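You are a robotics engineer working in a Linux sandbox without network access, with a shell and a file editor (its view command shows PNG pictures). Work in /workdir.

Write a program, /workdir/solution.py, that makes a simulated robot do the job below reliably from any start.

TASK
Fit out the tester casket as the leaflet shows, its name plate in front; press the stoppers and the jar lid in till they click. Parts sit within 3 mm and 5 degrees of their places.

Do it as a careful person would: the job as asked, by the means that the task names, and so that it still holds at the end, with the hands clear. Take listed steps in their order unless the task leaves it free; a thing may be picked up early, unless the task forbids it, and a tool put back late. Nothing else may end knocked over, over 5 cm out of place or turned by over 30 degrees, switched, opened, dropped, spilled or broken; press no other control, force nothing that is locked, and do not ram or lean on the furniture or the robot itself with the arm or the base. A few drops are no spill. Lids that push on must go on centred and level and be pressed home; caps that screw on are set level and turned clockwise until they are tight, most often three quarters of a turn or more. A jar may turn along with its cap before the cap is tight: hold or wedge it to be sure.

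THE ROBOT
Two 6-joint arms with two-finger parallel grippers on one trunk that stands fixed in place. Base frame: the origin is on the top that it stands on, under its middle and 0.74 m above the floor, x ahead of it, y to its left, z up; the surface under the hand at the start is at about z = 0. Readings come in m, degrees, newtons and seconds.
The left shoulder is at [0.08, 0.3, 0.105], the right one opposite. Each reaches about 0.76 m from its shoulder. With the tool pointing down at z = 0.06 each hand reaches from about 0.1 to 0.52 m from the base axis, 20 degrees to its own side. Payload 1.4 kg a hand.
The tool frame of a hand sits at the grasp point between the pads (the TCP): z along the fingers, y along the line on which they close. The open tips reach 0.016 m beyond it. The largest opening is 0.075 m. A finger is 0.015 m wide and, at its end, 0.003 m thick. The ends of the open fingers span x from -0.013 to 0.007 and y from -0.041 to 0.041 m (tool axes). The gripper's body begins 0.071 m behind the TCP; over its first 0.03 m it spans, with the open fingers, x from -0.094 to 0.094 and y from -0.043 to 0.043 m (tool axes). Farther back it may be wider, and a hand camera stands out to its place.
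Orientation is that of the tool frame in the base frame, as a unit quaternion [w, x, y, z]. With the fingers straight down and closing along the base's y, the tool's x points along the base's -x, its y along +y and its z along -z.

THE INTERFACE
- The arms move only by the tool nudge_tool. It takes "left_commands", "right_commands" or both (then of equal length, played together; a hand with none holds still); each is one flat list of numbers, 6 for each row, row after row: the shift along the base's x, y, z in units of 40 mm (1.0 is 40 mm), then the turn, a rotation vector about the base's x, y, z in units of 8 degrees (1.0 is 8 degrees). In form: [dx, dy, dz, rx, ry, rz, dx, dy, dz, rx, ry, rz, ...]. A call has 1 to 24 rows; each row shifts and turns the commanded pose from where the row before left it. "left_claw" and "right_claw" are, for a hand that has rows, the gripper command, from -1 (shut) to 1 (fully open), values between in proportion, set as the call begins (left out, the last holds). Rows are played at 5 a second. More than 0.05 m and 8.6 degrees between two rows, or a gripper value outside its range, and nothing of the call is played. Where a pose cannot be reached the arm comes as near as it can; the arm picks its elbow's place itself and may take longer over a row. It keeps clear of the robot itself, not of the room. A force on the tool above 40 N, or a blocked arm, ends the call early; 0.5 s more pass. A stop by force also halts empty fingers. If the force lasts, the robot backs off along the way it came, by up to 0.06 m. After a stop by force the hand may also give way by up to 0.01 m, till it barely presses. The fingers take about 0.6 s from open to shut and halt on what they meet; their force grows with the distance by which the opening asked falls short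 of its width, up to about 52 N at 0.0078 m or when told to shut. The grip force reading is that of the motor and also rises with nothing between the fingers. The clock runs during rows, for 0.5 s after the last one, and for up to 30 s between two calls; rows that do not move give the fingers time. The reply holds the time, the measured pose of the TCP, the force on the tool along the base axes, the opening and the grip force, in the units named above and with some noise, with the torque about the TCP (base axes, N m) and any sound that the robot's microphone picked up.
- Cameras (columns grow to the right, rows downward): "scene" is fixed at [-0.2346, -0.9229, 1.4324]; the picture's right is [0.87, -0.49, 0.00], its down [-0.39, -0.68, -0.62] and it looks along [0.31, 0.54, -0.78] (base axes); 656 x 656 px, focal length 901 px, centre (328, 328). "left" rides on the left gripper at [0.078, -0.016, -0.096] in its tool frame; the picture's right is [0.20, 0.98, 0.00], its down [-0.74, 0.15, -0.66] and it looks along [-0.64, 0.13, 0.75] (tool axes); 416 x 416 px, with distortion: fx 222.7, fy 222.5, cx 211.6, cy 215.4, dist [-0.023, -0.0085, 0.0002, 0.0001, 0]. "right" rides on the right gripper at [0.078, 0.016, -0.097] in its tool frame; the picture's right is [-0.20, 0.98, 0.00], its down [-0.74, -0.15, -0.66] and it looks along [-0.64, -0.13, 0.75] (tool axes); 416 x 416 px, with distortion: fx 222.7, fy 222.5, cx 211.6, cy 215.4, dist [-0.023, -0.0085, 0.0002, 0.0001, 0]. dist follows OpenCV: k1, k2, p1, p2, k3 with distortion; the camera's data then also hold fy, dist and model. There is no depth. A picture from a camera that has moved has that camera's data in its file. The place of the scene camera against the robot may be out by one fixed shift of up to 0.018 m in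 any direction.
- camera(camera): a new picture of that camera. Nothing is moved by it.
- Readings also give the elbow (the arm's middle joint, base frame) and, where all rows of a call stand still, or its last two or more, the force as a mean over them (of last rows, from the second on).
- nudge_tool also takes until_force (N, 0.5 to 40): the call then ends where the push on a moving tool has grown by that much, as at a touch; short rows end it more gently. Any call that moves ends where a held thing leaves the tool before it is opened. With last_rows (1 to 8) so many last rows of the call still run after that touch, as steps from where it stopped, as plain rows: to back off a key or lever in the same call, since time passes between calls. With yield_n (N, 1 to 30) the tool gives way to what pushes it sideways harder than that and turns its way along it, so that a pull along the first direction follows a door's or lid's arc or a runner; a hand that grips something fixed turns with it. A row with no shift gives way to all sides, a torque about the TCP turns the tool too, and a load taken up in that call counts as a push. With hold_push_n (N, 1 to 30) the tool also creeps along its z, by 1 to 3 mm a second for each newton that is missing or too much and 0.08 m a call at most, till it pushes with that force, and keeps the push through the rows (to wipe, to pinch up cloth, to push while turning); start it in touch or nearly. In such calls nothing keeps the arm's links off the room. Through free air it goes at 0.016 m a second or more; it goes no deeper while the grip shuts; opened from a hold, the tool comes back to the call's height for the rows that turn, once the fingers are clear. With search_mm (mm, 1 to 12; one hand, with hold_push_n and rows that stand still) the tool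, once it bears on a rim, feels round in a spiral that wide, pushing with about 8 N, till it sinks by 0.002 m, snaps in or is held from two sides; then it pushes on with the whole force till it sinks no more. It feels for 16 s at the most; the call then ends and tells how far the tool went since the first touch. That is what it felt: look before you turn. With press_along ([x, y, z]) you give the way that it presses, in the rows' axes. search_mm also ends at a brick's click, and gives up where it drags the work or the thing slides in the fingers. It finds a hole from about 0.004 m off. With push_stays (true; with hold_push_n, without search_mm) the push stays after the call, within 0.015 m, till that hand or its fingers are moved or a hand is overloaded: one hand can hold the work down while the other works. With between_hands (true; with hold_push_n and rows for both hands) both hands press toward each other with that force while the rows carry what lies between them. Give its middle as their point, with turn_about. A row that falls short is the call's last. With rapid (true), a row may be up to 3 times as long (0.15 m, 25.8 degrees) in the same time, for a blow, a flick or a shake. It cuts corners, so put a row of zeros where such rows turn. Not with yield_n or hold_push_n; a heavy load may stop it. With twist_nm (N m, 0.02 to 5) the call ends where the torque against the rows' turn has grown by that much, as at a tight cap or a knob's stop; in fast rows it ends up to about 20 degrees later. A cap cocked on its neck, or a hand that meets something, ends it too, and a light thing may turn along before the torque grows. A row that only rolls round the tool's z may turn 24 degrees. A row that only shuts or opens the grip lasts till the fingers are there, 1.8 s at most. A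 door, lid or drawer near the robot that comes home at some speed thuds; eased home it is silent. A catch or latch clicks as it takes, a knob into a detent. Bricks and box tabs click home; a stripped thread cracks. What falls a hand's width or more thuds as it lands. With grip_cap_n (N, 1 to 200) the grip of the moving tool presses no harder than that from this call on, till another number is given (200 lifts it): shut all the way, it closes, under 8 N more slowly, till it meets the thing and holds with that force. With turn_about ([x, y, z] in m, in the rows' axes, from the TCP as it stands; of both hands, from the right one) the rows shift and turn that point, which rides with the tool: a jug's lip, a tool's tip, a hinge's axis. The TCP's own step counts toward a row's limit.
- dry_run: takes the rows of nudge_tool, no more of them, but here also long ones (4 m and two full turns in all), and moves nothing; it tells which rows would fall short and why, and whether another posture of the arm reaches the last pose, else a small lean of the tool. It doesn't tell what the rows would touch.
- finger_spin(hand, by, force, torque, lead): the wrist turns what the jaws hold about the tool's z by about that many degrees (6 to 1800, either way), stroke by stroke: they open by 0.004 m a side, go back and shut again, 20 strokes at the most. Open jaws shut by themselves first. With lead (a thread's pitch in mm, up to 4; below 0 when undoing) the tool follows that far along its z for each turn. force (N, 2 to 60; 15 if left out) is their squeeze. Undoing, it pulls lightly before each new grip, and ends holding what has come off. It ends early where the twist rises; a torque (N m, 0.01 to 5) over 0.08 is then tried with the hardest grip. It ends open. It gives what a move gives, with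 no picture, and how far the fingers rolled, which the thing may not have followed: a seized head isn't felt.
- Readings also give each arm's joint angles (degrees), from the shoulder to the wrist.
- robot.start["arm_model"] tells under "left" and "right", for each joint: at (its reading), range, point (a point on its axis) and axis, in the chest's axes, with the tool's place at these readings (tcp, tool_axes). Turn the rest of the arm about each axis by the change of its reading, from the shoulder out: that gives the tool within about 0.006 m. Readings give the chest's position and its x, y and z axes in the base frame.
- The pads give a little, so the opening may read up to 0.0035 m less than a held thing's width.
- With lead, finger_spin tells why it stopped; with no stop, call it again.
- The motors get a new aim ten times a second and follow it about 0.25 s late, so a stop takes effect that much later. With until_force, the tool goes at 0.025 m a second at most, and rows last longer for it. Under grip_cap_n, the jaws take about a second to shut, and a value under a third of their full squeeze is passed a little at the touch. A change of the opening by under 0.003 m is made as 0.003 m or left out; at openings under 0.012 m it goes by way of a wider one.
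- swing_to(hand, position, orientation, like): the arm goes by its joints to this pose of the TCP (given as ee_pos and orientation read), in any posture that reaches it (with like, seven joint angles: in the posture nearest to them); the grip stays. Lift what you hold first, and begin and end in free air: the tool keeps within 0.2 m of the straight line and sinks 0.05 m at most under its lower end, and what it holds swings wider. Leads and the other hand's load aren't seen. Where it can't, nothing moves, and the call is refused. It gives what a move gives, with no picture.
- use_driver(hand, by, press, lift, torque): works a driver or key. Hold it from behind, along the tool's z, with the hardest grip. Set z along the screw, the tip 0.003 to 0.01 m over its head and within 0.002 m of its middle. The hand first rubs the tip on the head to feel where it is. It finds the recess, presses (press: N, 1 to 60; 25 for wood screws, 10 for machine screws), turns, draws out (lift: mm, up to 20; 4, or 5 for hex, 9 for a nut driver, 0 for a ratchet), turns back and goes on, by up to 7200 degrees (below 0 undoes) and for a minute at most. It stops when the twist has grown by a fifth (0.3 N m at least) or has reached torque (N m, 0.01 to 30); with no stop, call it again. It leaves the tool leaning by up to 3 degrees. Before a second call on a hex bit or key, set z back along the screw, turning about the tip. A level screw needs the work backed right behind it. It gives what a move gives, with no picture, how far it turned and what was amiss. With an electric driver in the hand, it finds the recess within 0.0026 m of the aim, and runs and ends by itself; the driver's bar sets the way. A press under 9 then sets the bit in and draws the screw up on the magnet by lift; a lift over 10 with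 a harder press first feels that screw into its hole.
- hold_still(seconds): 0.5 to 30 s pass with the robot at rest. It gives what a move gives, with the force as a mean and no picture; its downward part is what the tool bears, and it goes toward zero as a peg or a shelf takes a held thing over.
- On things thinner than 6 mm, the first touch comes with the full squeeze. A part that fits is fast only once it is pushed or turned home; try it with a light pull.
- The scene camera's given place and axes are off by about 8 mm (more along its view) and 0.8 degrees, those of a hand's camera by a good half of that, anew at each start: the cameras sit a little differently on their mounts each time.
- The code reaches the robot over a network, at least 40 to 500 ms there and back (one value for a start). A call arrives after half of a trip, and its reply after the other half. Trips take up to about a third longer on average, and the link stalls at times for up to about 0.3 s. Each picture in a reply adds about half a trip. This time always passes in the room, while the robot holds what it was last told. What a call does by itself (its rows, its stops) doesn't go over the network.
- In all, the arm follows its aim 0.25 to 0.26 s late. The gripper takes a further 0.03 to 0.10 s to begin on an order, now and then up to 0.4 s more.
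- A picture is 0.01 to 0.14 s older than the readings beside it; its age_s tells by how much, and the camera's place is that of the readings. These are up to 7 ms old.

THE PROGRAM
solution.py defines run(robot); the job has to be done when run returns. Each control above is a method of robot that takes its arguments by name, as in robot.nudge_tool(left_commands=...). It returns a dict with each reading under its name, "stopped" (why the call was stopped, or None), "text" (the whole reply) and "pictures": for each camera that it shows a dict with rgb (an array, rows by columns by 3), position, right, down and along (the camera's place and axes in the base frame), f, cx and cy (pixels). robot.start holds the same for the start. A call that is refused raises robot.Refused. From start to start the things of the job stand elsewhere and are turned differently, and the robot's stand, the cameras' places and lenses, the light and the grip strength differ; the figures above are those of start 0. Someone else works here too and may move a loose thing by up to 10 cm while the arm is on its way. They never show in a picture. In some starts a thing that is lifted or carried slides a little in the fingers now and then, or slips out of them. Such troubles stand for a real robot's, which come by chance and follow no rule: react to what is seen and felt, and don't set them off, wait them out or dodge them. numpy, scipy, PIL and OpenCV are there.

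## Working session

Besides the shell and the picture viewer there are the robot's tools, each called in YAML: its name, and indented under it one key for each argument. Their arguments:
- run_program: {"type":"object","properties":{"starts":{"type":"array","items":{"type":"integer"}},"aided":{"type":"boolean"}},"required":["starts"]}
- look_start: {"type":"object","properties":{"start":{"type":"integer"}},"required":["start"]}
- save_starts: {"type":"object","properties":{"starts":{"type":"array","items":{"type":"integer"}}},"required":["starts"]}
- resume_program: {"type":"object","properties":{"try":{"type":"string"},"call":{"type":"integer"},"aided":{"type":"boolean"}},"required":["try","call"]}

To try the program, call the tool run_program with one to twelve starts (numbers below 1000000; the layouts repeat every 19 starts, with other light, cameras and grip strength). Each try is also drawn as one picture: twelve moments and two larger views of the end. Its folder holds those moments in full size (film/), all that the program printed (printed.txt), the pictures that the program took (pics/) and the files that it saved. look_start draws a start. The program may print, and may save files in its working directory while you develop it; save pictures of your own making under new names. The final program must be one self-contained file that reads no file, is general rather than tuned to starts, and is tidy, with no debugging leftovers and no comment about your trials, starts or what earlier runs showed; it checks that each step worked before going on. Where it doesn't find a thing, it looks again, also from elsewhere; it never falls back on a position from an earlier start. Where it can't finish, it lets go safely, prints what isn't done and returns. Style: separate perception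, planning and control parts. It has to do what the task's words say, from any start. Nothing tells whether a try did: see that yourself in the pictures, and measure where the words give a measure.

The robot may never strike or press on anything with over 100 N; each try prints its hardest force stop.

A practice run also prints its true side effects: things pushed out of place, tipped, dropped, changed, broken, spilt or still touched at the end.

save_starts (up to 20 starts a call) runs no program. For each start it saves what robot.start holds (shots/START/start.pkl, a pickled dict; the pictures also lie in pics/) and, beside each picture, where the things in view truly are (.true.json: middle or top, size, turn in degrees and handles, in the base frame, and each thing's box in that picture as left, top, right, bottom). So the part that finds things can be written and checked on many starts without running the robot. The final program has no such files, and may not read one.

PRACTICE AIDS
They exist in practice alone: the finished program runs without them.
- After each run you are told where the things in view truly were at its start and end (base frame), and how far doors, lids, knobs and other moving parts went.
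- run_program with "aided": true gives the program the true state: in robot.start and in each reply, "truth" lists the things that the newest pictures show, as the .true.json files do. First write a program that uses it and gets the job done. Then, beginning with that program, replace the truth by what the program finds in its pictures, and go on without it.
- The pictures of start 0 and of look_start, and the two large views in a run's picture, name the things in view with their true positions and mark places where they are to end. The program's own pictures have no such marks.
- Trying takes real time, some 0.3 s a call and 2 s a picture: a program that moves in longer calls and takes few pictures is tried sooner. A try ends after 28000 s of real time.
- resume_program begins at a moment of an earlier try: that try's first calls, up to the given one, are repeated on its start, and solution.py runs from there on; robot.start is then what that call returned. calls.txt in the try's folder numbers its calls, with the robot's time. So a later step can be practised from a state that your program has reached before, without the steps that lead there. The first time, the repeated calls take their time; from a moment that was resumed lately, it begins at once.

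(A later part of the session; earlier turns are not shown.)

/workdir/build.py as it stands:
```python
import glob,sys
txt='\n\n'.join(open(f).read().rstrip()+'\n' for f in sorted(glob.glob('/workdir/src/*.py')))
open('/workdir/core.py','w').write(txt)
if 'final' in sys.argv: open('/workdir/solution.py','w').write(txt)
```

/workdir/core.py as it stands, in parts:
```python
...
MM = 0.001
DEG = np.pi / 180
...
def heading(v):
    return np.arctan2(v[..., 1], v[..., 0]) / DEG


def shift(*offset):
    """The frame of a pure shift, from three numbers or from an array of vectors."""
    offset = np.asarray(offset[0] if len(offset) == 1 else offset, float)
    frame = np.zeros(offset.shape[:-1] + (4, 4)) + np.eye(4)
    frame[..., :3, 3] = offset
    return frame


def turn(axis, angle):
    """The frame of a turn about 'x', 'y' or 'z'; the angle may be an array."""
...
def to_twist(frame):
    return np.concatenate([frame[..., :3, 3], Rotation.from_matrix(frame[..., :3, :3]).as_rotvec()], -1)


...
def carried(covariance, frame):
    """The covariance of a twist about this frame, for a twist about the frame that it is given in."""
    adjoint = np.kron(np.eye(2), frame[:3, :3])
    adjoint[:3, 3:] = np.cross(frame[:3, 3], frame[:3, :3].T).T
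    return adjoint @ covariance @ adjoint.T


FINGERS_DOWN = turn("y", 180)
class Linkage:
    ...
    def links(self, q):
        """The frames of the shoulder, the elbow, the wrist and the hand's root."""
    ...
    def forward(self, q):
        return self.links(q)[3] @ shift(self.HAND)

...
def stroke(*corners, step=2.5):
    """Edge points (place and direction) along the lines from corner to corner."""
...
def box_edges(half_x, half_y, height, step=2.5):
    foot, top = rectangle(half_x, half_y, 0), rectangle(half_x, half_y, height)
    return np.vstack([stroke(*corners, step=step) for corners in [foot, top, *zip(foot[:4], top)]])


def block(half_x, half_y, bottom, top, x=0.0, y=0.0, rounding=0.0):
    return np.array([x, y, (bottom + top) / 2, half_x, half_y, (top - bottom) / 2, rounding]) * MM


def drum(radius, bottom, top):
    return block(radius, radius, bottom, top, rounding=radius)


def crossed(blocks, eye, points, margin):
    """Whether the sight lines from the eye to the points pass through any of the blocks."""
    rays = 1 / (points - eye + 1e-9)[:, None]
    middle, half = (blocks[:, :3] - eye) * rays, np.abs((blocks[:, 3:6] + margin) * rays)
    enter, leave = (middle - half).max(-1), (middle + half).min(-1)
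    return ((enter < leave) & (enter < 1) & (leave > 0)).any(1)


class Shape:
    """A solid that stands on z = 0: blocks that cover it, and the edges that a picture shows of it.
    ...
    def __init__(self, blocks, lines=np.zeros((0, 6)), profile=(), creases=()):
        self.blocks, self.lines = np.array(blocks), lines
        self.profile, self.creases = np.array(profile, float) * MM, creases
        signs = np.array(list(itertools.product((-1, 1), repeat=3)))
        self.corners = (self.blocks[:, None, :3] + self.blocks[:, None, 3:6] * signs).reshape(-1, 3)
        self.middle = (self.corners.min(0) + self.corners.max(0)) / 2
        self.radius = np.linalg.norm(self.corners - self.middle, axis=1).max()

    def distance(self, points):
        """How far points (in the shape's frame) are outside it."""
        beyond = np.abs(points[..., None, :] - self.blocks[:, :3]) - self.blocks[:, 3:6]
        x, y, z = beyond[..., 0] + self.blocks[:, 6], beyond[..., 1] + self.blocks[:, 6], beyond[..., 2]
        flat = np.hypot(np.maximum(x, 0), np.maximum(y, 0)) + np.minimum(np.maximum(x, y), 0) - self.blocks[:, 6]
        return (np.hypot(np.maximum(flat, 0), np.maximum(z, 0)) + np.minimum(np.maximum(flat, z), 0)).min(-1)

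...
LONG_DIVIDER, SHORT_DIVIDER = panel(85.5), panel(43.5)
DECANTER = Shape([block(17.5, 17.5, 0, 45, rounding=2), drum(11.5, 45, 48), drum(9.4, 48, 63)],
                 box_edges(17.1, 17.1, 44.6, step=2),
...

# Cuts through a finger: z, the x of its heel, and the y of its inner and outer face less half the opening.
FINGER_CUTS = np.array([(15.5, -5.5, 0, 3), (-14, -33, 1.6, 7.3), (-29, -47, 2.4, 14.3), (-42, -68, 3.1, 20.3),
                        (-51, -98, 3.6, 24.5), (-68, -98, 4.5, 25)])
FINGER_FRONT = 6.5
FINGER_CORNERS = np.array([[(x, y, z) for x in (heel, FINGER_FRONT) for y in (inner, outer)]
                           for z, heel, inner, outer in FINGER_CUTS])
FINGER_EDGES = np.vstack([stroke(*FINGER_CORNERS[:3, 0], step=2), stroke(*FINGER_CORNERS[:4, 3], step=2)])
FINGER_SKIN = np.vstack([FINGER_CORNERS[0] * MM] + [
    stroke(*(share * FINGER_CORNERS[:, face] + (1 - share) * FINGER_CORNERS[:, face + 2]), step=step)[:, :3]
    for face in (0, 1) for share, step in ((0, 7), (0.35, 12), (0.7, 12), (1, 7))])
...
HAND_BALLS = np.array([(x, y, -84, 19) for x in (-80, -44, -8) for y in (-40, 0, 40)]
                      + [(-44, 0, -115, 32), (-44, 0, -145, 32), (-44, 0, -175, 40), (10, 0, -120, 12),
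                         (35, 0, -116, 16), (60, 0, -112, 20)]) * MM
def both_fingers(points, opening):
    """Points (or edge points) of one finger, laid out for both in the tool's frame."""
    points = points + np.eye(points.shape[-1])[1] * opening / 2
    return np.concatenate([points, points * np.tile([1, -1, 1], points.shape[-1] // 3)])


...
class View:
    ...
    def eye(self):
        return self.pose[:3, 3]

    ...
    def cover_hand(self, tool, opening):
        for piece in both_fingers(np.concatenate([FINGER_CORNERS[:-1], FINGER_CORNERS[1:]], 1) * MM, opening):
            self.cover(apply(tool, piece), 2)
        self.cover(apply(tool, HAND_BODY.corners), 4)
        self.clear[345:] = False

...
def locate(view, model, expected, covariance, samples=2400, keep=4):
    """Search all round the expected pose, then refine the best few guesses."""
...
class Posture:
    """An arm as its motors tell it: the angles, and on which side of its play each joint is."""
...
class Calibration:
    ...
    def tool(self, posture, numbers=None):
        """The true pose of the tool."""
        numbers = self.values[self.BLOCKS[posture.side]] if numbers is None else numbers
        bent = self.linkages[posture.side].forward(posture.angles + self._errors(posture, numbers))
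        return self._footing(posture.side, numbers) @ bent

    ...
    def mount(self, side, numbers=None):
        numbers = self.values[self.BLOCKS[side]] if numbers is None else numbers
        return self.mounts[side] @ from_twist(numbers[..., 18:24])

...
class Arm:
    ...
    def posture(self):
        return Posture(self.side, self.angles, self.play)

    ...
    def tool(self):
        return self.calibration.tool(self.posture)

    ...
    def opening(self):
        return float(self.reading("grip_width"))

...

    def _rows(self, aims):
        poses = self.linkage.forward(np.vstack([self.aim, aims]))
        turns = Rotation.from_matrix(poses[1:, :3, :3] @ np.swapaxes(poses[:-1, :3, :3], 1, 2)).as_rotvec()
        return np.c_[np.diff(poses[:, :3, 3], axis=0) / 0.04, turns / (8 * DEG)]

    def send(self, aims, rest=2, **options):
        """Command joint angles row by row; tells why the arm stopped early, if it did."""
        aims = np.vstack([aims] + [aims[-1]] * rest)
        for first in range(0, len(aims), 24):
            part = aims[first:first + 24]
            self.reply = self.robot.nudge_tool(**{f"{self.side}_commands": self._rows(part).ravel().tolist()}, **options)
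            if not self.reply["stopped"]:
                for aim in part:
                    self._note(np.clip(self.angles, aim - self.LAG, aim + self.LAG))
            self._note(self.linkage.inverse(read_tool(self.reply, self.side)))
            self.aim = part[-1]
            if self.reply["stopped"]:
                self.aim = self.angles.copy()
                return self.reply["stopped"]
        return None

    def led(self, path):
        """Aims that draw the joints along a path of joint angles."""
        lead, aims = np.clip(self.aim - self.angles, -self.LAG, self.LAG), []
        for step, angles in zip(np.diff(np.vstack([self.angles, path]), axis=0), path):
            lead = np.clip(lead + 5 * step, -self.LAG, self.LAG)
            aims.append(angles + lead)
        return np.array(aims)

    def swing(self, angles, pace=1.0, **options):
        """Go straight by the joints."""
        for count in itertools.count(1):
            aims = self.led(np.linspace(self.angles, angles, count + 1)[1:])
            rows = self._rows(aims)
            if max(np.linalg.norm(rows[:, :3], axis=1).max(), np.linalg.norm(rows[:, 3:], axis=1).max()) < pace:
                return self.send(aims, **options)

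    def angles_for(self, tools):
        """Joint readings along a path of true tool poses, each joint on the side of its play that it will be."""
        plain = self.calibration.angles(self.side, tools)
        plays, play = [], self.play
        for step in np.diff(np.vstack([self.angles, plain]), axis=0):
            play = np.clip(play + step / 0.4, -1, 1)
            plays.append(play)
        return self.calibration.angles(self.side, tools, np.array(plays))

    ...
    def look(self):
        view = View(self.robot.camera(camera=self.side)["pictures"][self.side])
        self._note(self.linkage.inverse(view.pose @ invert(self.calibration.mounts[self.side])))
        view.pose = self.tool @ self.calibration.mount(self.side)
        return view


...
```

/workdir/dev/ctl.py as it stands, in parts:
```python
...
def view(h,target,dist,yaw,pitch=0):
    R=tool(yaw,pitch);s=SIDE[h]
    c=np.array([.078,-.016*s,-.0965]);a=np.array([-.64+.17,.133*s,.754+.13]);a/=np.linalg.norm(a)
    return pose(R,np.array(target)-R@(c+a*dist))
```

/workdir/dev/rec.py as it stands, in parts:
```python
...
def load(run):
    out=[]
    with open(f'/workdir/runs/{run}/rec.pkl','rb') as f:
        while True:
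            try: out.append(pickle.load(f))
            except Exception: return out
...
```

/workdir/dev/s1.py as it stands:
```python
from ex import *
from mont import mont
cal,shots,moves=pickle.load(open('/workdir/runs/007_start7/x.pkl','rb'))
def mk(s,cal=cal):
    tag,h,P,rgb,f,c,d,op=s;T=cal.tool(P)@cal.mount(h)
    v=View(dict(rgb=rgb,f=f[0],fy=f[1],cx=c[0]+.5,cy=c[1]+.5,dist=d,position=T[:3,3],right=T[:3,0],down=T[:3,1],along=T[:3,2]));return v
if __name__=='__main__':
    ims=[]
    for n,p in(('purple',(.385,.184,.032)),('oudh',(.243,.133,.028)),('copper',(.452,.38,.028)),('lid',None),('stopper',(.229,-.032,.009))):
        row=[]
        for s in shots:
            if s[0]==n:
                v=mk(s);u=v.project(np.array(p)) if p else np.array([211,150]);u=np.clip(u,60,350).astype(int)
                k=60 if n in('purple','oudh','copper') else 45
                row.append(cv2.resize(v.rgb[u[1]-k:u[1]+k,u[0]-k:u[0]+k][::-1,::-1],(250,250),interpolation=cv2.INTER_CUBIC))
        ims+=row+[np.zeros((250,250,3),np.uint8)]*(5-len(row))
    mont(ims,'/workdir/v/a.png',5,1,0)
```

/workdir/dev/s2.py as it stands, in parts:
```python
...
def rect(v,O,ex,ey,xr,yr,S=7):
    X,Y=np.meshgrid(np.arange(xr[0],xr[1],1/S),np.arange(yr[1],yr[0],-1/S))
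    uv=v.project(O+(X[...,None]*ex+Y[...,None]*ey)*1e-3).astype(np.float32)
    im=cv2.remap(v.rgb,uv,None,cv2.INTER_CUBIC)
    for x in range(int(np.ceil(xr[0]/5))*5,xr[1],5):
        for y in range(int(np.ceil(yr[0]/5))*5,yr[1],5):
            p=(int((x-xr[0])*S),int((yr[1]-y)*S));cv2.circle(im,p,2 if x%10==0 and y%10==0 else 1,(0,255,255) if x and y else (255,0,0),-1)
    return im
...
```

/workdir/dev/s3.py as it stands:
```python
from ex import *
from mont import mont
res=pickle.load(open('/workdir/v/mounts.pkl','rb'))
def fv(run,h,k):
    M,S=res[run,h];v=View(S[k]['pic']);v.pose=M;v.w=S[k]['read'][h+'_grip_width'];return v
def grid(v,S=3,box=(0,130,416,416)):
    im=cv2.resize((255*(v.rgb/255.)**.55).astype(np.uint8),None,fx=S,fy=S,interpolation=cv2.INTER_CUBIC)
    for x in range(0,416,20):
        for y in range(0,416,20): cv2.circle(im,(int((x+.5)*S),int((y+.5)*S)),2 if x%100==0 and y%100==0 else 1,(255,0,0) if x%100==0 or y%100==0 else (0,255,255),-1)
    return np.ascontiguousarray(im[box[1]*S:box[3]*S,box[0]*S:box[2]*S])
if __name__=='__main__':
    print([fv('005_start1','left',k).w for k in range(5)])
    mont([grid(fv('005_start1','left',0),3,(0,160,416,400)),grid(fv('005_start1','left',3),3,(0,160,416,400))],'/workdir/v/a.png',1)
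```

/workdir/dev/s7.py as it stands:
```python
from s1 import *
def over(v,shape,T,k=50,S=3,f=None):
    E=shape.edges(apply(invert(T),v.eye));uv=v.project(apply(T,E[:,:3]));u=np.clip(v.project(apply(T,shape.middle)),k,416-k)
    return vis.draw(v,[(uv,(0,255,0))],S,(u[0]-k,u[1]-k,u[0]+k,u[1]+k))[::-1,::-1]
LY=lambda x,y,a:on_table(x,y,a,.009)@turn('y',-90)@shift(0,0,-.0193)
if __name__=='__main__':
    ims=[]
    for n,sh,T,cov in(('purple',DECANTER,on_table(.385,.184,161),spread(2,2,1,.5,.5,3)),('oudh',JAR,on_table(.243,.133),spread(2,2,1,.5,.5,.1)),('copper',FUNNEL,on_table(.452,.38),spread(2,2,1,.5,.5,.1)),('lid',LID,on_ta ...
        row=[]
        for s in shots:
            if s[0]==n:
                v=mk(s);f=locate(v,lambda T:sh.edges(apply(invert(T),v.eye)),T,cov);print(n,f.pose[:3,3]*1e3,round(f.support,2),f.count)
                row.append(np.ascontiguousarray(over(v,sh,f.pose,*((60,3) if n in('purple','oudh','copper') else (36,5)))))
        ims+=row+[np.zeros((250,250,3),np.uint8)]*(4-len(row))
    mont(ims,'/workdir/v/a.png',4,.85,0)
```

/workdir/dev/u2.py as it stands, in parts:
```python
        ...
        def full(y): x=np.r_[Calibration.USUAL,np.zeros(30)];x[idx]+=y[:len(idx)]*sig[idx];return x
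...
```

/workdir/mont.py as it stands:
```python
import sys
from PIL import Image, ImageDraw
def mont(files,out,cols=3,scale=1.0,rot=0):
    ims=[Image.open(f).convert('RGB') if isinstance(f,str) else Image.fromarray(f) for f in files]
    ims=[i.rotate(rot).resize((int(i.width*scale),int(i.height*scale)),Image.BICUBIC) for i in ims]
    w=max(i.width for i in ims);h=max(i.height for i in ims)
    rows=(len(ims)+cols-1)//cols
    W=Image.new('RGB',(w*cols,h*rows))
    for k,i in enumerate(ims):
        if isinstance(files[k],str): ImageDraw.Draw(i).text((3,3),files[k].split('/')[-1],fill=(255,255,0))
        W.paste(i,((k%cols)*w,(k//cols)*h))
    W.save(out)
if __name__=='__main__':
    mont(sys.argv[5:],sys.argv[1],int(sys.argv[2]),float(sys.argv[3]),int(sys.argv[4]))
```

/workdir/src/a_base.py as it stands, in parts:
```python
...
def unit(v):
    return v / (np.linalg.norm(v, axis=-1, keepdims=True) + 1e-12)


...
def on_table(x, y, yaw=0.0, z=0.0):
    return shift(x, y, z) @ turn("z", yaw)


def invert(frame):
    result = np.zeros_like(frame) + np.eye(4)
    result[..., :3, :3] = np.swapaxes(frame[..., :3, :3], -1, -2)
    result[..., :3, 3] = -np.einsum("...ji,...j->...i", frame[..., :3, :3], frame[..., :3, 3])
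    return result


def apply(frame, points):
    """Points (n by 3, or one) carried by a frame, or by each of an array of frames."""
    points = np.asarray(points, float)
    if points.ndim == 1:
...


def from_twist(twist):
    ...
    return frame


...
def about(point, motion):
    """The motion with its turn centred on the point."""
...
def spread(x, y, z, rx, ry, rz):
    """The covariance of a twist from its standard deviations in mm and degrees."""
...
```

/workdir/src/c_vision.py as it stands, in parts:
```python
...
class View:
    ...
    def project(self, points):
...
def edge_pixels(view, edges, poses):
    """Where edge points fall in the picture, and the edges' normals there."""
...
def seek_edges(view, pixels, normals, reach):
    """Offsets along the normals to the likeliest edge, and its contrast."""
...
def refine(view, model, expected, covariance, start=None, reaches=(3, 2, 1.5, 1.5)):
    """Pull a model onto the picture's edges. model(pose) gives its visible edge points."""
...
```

View /workdir/v/a.png

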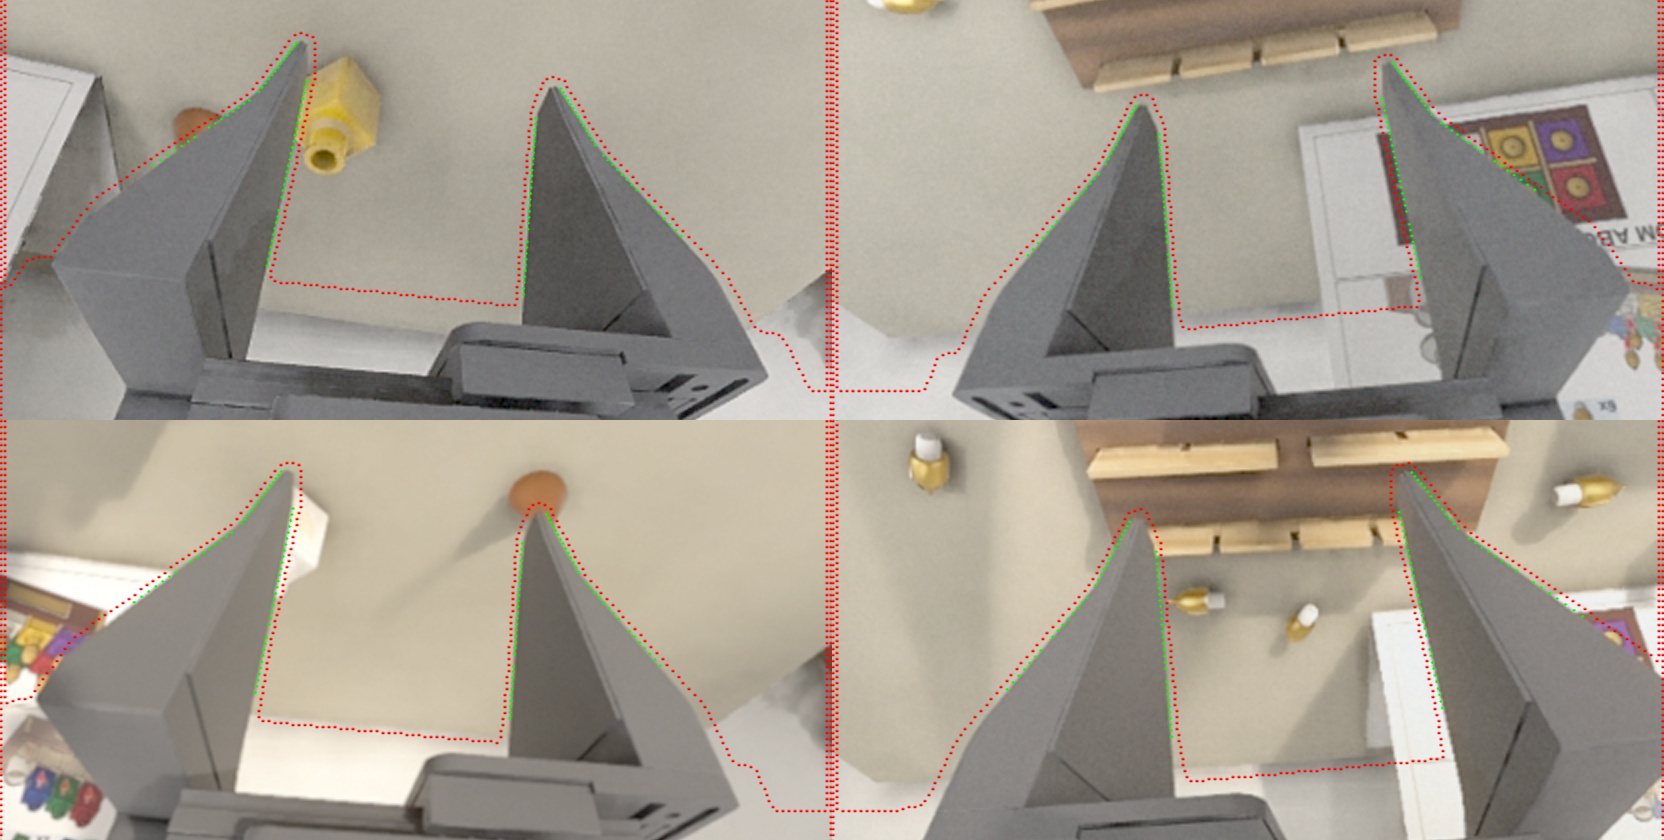

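```bash
cd /workdir/dev; cat > s9.py <<'E'
from s3 import *
from scipy.optimize import least_squares
def edges(p):
    heel=[(-5.5+p[0],p[1],15.5),(-33+p[2],1.6+p[3],-14)]
    back=[(6.5+p[7],3+p[4],15.5),(6.5+p[7],7.3+p[5],-14),(6.5+p[7],20.3+p[6],-42)]
    E=[]
    for pts in(heel,back):
        for a,b in zip(np.array(pts[:-1]),np.array(pts[1:])):
            s=np.linspace(.08,.92,16)[:,None];E.append(np.c_[(a+s*(b-a))*MM,np.tile(unit(b-a),(16,1))])
    return np.vstack(E)
V=[(i,fv(run,h,k)) for i,(run,h) in enumerate(res) for k in(0,1,2)]
x=np.zeros(8+24);sig=np.r_[[1]*8,np.tile([1e-3,6e-4,6e-4,.002,.005,.008],4)]
for it in range(4):
    D=[]
    for i,v in V:
        T=about([-.044,0,-.05],from_twist(x[8+6*i:14+6*i]));px,n=edge_pixels(v,both_fingers(edges(x),v.w),T);o,c=seek_edges(v,px,n,2);D.append((px+o[:,None]*n,n,c>.1))
    def f(y):
        x=y*sig;R=[y]
        for (i,v),(m,n,k) in zip(V,D):
            T=about([-.044,0,-.05],from_twist(x[8+6*i:14+6*i]));R.append((((v.project(apply(T,both_fingers(edges(x),v.w)[:,:3]))-m)*n).sum(1)*k)/.6)
        return np.concatenate(R)
    o=least_squares(f,x/sig,loss='soft_l1');x=o.x*sig;print(o.cost,x[:8])
print((x[8:].reshape(4,6)*[1e3,1e3,1e3,57,57,57]))
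E
python3 s9.py
cat > s10.py <<'E'
from s7 import *
def tune(n,make,p0,T0,cov):
    V=[mk(s) for s in shots if s[0]==n];p=np.array(p0,float)
    def score(p):
        sh=make(*p);tot=0
        for v in V:
            m=lambda T:sh.edges(apply(invert(T),v.eye));f=refine(v,m,T0,cov,reaches=(3,2,1.5))
            px,nn=edge_pixels(v,m(f.pose),f.pose);o,c=seek_edges(v,px,nn,1.5);tot+=np.mean(np.exp(-.5*(o/.5)**2)*np.clip(c/.1,0,1))-.004*f.surprise**2
        return tot/len(V)
    best=score(p)
    for step in(.8,.4,.4,.2,.2):
        for i in range(len(p)):
            for d in(step,-step):
                q=p.copy();q[i]+=d;s=score(q)
                if s>best: best,p=s,q;break
    print(n,round(best,3),p)
tune('purple',lambda a,h,rl,rm,rn,zt:Shape([block(a+.4,a+.4,0,h+.4,rounding=2)],box_edges(a,a,h,step=2),[(11.7,45),(rn,49),(rn,60),(rl,61),(rl,zt),(rm,zt),(5.6,58)],creases=(5,)),[17.1,44.6,9.4,6.2,8.5,63],on_table(.385,.1837,161),spread(1,1,.6,.3,.3,2))
tune('oudh',lambda r,ri,h:Shape([drum(17.5,0,56)],profile=[(0,0),(r,0),(r,h),(ri,h),(ri,45)],creases=(3,)),[17.5,15.8,55],on_table(.244,.1333),spread(1,1,.6,.3,.3,.1))
tune('copper',lambda r,z1,r2,z2,r3,z3:Shape([drum(17.5,0,8)],profile=[(0,0),(r,0),(r,z1),(r2,z2),(r3,z3),(0,z3)],creases=(4,)),[17.5,2,3.8,28,2.7,56],on_table(.4513,.38),spread(1,1,.6,.3,.3,.1))
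tune('lid',lambda r,z0,z1,rk,zk:Shape([drum(17.5,0,8)],profile=[(0,z0),(r,z0),(r,z1),(rk,13),(rk,zk-2),(rk-2,zk),(0,zk+.5)]),[17.5,7,9,5.8,26],on_table(.1162,.1208),spread(1,1,.6,.3,.3,.1))
tune('stopper',lambda rc,zc,rp,zs,r,z1,r2,r3,z4,z0:Shape([drum(5.5,0,11.5)],profile=[(0,z0),(rc,z0),(rp,zc),(rp,zs),(r,zs),(r,z1),(r2,29.5),(r3,34.5),(.5,z4)],creases=(3,)),[4.2,1.5,5.5,11.5,9,24.5,6.3,2,38.5,0],LY(.2288,-.0315,133),spread(.6,1,1,2,.5,.1))
E
python3 s10.py
```

```text
83.37255912913776 [ 2.077 -0.298  3.25  -0.97  -0.515  0.329 -0.909 -0.157]
100.83000411632234 [ 2.039 -0.146  3.263 -1.035 -0.602  0.295 -0.914 -0.115]
99.2719386900598 [ 2.024 -0.149  3.224 -1.031 -0.601  0.336 -0.871 -0.14 ]
100.31566240663587 [ 2.024 -0.15   3.231 -1.029 -0.599  0.332 -0.869 -0.141]
[[ 0.321 -0.173  0.971 -0.054 -0.166  0.198]
 [ 0.542  0.354  0.177  0.191 -0.373  0.067]
 [ 0.916 -0.33   0.081 -0.068 -0.172 -0.422]
 [ 0.255 -0.09   1.549 -0.035  0.235 -0.124]]
purple 0.627 [16.3 45.8  9.8  5.   9.5 63. ]
oudh 0.703 [17.9 15.8 54.2]
copper 0.809 [17.9  3.2  4.  27.4  2.7 55.4]
lid 0.755 [17.7  8.6  8.8  6.2 26.2]
stopper 0.77 [ 3.8  2.1  5.1 11.3  8.  25.1  6.7  2.4 38.5  0. ]
```

```bash
cd /workdir; python3 - <<'E'
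s=open('src/b_shapes.py').read()
a=s.index('DECANTER =');b=s.index('FINGER_FRONT =')
s=s[:a]+'''DECANTER = Shape([block(17.5, 17.5, 0, 46, rounding=2), drum(11.5, 46, 49), drum(9.5, 49, 63)],
                 box_edges(16.8, 16.8, 45.5, step=2),
                 [(11.7, 46), (9, 49), (9, 60), (9.6, 61), (9.6, 63), (5.8, 63), (5.5, 58)], creases=(5,))
JAR = Shape([drum(17.5, 0, 56)], profile=[(0, 0), (17.7, 0), (17.7, 55), (15.8, 55), (15.8, 45)], creases=(3,))
FUNNEL = Shape([drum(17.5, 0, 8), drum(14, 8, 16), drum(9, 16, 26), drum(4, 26, 56)],
               profile=[(0, 0), (17.7, 0), (17.7, 3), (4, 27.5), (2.7, 55.7), (0, 55.7)], creases=(4,))
LID = Shape([drum(17.5, 0, 13), drum(6, 13, 27)],
            profile=[(0, 8), (17.6, 8), (17.6, 9), (6, 13), (6, 24.2), (4, 26.2), (0, 26.7)])
STOPPER = Shape([drum(5.5, 0, 11.5), drum(9, 11.5, 26), drum(7, 26, 32), drum(3, 32, 38.5)],
                profile=[(0, 0), (3.9, 0), (5.3, 2), (5.3, 11.4), (8.4, 11.4), (8.4, 25), (6.5, 29.5), (2.3, 34.5),
                         (0.5, 38.5)], creases=(3,))

# Cuts through a finger: z, the x of its heel, and the y of its inner and outer face less half the opening.
FINGER_CUTS = np.array([(15.5, -3.5, -0.15, 2.4), (-14, -29.8, 0.6, 7.6), (-29, -46, 1.4, 13.9), (-42, -68, 2.2, 19.4),
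                        (-51, -98, 2.8, 24.5), (-68, -98, 3.5, 25)])
'''+s[b:]
s=s.replace("FINGER_FRONT = 6.5","FINGER_FRONT = 6.4").replace("stroke(*FINGER_CORNERS[:3, 0], step=2)","stroke(*FINGER_CORNERS[:2, 0], step=2)")
s=s.replace('''        self.radius = np.linalg.norm(self.corners - self.middle, axis=1).max()
''','''        self.radius = np.linalg.norm(self.corners - self.middle, axis=1).max()
        grid = np.array(list(itertools.product(np.linspace(-1, 1, 5), (-1, 0, 1), (-1, 1))))
        skin = (self.blocks[:, None, :3] + self.blocks[:, None, 3:6] * grid).reshape(-1, 3)
        self.skin = skin[self.distance(skin) < 1.5 * MM]
''')
s=s.replace('''# Cuts through a finger''','''ARM_FOOT = Shape([block(38, 102, 0, 6), drum(42, 0, 150)])
CAMERA_POLE = Shape([drum(58, 0, 40), drum(45, 40, 120), block(70, 35, 120, 900, x=-45)])

# Cuts through a finger''')
open('src/b_shapes.py','w').write(s)
E
cat > src/e_bench.py <<'E'
# ======================================================================================
# Perception: the things on the table
# ======================================================================================

UPRIGHT = np.eye(4)
LYING_STOPPER = shift(0, 0, 9 * MM) @ turn("y", -90) @ shift(0, 0, -18 * MM)


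def flattened(frame):
    return on_table(frame[0, 3], frame[1, 3], heading(frame[:3, 0]))


@dataclass(eq=False)
class Thing:
    """Something on the table. Its stance is its pose against its spot on the table's plane."""

    name: str
    shape: Shape
    pose: np.ndarray
    stance: np.ndarray = field(default_factory=lambda: UPRIGHT)
    fitted: bool = False

    @property
    def spot(self):
        return flattened(self.pose @ invert(self.stance))

    @property
    def middle(self):
        return apply(self.pose, self.shape.middle)


def model_of(view, shape, others=()):
    """A function from the shape's pose to its edge points that nothing hides in the view."""

    def model(pose):
        edges = shape.edges(apply(invert(pose), view.eye))
        for other in others:
            local = invert(other.pose)
            if len(edges) and len(other.shape.blocks):
                edges = edges[~crossed(other.shape.blocks, apply(local, view.eye), apply(local @ pose, edges[:, :3]), -0.5 * MM)]
        return edges

    return model


def in_front(view, point, radius, things):
    """The things that may stand between the camera and a ball."""
    way = point - view.eye
    result = []
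    for thing in things:
        share = np.clip((thing.middle - view.eye) @ way / (way @ way), 0, 1)
        if np.linalg.norm(thing.middle - view.eye - share * way) < thing.shape.radius + radius:
            result.append(thing)
    return result


def measure(view, thing, others, slack=3.0, twist=3.0):
    """Fit a thing at rest that may be some mm (slack) and degrees (twist) from where it is believed."""
    others = in_front(view, thing.middle, thing.shape.radius, [other for other in others if other is not thing])
    doubt = carried(spread(slack, slack, 1.0, 0.4, 0.4, twist), invert(thing.stance))
    return locate(view, model_of(view, thing.shape, others), thing.spot @ thing.stance, doubt)


def measure_held(view, thing, pinch, others=(), slack=1.0, twist=1.5):
    """Fit a held thing, which can slide along the pads and turn between them (pinch is the frame there)."""
    others = in_front(view, thing.middle, thing.shape.radius, [other for other in others if other is not thing])
    doubt = carried(spread(slack, 0.5, slack, 0.6 * twist, twist, twist), invert(thing.pose) @ pinch)
    return locate(view, model_of(view, thing.shape, others), thing.pose, doubt)
E
cat > src/g_plan.py <<'E'
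# ======================================================================================
# Planning: clearances and paths
# ======================================================================================


class Trouble(Exception):
    """A step did not work out."""


def gaps(points, radii, things):
    """For each set of balls (sets by balls by 3), the least gap to the table or a thing."""
    flat, sizes = points.reshape(-1, 3), np.tile(radii, len(points))
    gap = flat[:, 2] - sizes + 5 * MM
    for thing in things:
        middle, reach = thing.middle, thing.shape.radius + 0.03
        near = np.flatnonzero(np.abs(flat[:, 0] - middle[0]) < reach + sizes)
        near = near[np.linalg.norm(flat[near] - middle, axis=1) < reach + sizes[near]]
        gap[near] = np.minimum(gap[near], thing.shape.distance(apply(invert(thing.pose), flat[near])) - sizes[near])
    return np.minimum(gap.reshape(len(points), len(radii)).min(1), 0.03)


class Reach:
    """What one arm can do among the things, without moving it."""

    def __init__(self, side, calibration):
        self.side, self.calibration, self.linkage = side, calibration, calibration.linkages[side]

    def angles(self, tools):
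        return self.calibration.angles(self.side, tools)

    def tools(self, angles):
        return self.calibration.tool(Posture(self.side, angles, 0))

    def margin(self, tools):
        return self.linkage.margin(self.angles(tools))

    def clearance(self, angles, opening, things, load=None):
        """The least gap of the hand, the arm and its load (points in the tool's frame) in each posture."""
        tools, (upper, fore, wrist, _) = self.tools(angles), self.linkage.links(angles)
        lens = self.calibration.mount(self.side)[:3, 3] + [0.006, 0, -0.008]
        skin = np.vstack([both_fingers(FINGER_SKIN, opening)] + ([] if load is None else [load]))
        balls = np.vstack([HAND_BALLS, np.r_[lens, 0.021]])
        hand = apply(tools, balls[:, :3])
        forearm = np.stack([wrist[:, :3, 3] + share * (fore - wrist)[:, :3, 3] for share in (0, 0.25, 0.5)], 1)
        gap = gaps(np.concatenate([apply(tools, skin), hand, forearm], 1),
                   np.r_[np.zeros(len(skin)), balls[:, 3], 0.045, 0.04, 0.04], things)
        own = apply(invert(upper), hand)
        own[..., 2] -= np.clip(own[..., 2], 0, self.linkage.UPPER)
        return np.minimum(gap, (np.linalg.norm(own, axis=-1) - balls[:, 3] - 0.035).min(1))

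    def risk(self, tools, opening, things, load=None, least=2 * MM):
        """A cost for each row of tool poses that the hand has to pass; infinite where it cannot."""
        angles = self.angles(tools)
        margin = self.linkage.margin(angles).min(1)
        good = np.flatnonzero(margin > 2.5)
        cost = np.full(len(tools), np.inf)
        if len(good):
            gap = self.clearance(angles[good].reshape(-1, 6), opening, things, load).reshape(len(good), -1).min(1)
            cost[good] = np.where(gap > least, 2 * np.exp(-gap / 0.005), np.inf) + 1.5 * np.exp(-margin[good] / 5)
        return cost

    def raised(self, angles, lean, fold):
        """The posture with the shoulder leant back and the elbow folded, the hand's pitch kept as far as may be."""
        result = angles + np.array([0, -lean, fold, lean - fold, 0, 0])
        return np.clip(result, self.linkage.LOW + 3, self.linkage.HIGH - 3)

    def route(self, start, goal, opening, things, load=None):
        """Corners in joint space of a way that keeps clear of the things."""
        ends = self.tools(np.array([start, goal]))[:, :3, 3]
        room = self.clearance(np.array([start, goal]), opening, things, load)

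        def shortfall(corners):
            path = np.vstack([np.linspace(a, b, int(np.abs(b - a).max() / 1.5) + 2) for a, b in zip(corners, corners[1:])])
            away = np.linalg.norm(self.tools(path)[:, None, :3, 3] - ends, axis=-1)
            wanted = np.minimum(0.016, (room - 0.3 * np.abs(room) - MM + 0.25 * away).min(1))
            return (wanted - self.clearance(path, opening, things, load)).max()

        options = [[start, goal]]
        for lean, fold in ((6, 0), (12, 4), (20, 10), (30, 22), (18, -6), (35, 10), (45, 35)):
            over_start, over_goal = self.raised(start, lean, fold), self.raised(goal, lean, fold)
            options += [[start, over_goal, goal], [start, over_start, goal], [start, over_start, over_goal, goal]]
        random = np.random.default_rng(0)
        for _ in range(60):
            vias = [self.raised(end + random.normal(size=6) * [6, 0, 0, 4, 8, 20], *random.uniform((2, -10), (40, 30)))
                    for end in (start, goal)]
            options.append([start, *vias, goal])
        best, least = None, 0.008
        for corners in options:
            short = shortfall(corners)
            if short < least:
                best, least = corners, short
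            if least <= 0:
                break
        if best is None:
            raise Trouble(f"no clear way for the {self.side} arm")
        return best[1:]


def pinch(points, yaws, tilts, bite):
    """Tool poses that have a point between the pads, bite mm from the tips; a tilt lowers the camera's side."""
    return np.array([shift(np.array(point) * MM) @ turn("z", yaw) @ turn("y", -tilt) @ FINGERS_DOWN
                     @ shift(-1 * MM, 0, (bite - 16) * MM) for point in points for yaw in yaws for tilt in tilts])
E
python3 - <<'E'
s=open('/workdir/src/m_arm.py').read()
a=s.index('    def swing(');b=s.index('    def angles_for')
s=s[:a]+'''    def swing(self, corners, pace=1.0, **options):
        """Go straight by the joints from corner to corner."""
        path = [self.angles]
        for corner in np.atleast_2d(corners):
            poses = self.linkage.forward(np.linspace(path[-1], corner, 11))
            steps = to_twist(invert(poses[:-1]) @ poses[1:]).reshape(-1, 2, 3)
            count = int(10 * (np.linalg.norm(steps, axis=-1) / [0.034, 6.5 * DEG]).max() / pace) + 1
            path += list(np.linspace(path[-1], corner, count + 1)[1:])
        return self.send(self.led(np.array(path[1:])), **options)

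'''+s[b:]
s=s.replace('''    def _rows(self, aims):''','''    def _rows(self, aims):''')
s=s.replace('''        aims = np.vstack([aims] + [aims[-1]] * rest)
''','''        lengths = np.linalg.norm(self._rows(aims).reshape(-1, 2, 3), axis=-1) / [1.2, 1.05]
        starts = np.vstack([self.aim, aims])
        aims = np.vstack([np.linspace(start, aim, int(length) + 2)[1:]
                          for start, aim, length in zip(starts, aims, lengths.max(1))] + [aims[-1]] * rest)
''')
s=s.replace('''        view.pose = self.tool @ self.calibration.mount(self.side)
''','''        view.pose = self.tool @ self.calibration.mount(self.side)
        view.cover_hand(self.tool, self.opening)
''')
open('/workdir/src/m_arm.py','w').write(s)
E
python3 build.py; python3 -c "
import core;print(len(core.FINGER_SKIN),[len(s.skin) for s in (core.DECANTER,core.JAR,core.STOPPER,core.CASKET,core.LONG_DIVIDER,core.FUNNEL)])"
cd dev; cat > s11.py <<'E'
from s1 import *
cal,shots,moves=pickle.load(open('/workdir/runs/007_start7/x.pkl','rb'))
for j in range(6):
    for sg in(1,-1):
        d=np.array([(m[2]-m[3])[j]*sg for m in moves if (m[3]-m[1])[j]*sg>3]);print(j,sg,len(d),d.mean().round(2),d.std().round(2),end=' | ')
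    print()
ims=[]
for s in shots:
    if s[0]=='rack': ims.append(rect2(mk(s))) if 0 else None
from s2 import rect
T=on_table(.42,-.285,-95,.018)
V=[mk(s,cal) for s in shots if s[0]=='rack'];W=[mk(s,cal) for s in shots if s[0]=='holes']
mont([rect(V[0],T[:3,3],T[:3,0],T[:3,1],(-130,130),(-90,90),2.5),rect(W[0],np.array([.31,-.31,.018]),-np.eye(3)[1],np.eye(3)[0],(-150,150),(-50,50),2.5),V[-1].rgb[::-1,::-1],W[-1].rgb[::-1,::-1]],'/workdir/v/a.png',2)
E
python3 s11.py
```

```text
83 [78, 14, 104, 150, 30, 84]
0 1 21 0.12 0.14 | 0 -1 17 0.26 0.12 | 
1 1 11 0.73 0.28 | 1 -1 22 0.54 0.24 | 
2 1 23 0.35 0.23 | 2 -1 12 0.74 0.36 | 
3 1 13 0.42 0.18 | 3 -1 17 0.34 0.23 | 
4 1 2 0.38 0.01 | 4 -1 1 -0.08 0.0 | 
5 1 19 0.47 0.18 | 5 -1 16 0.31 0.22 | 
```

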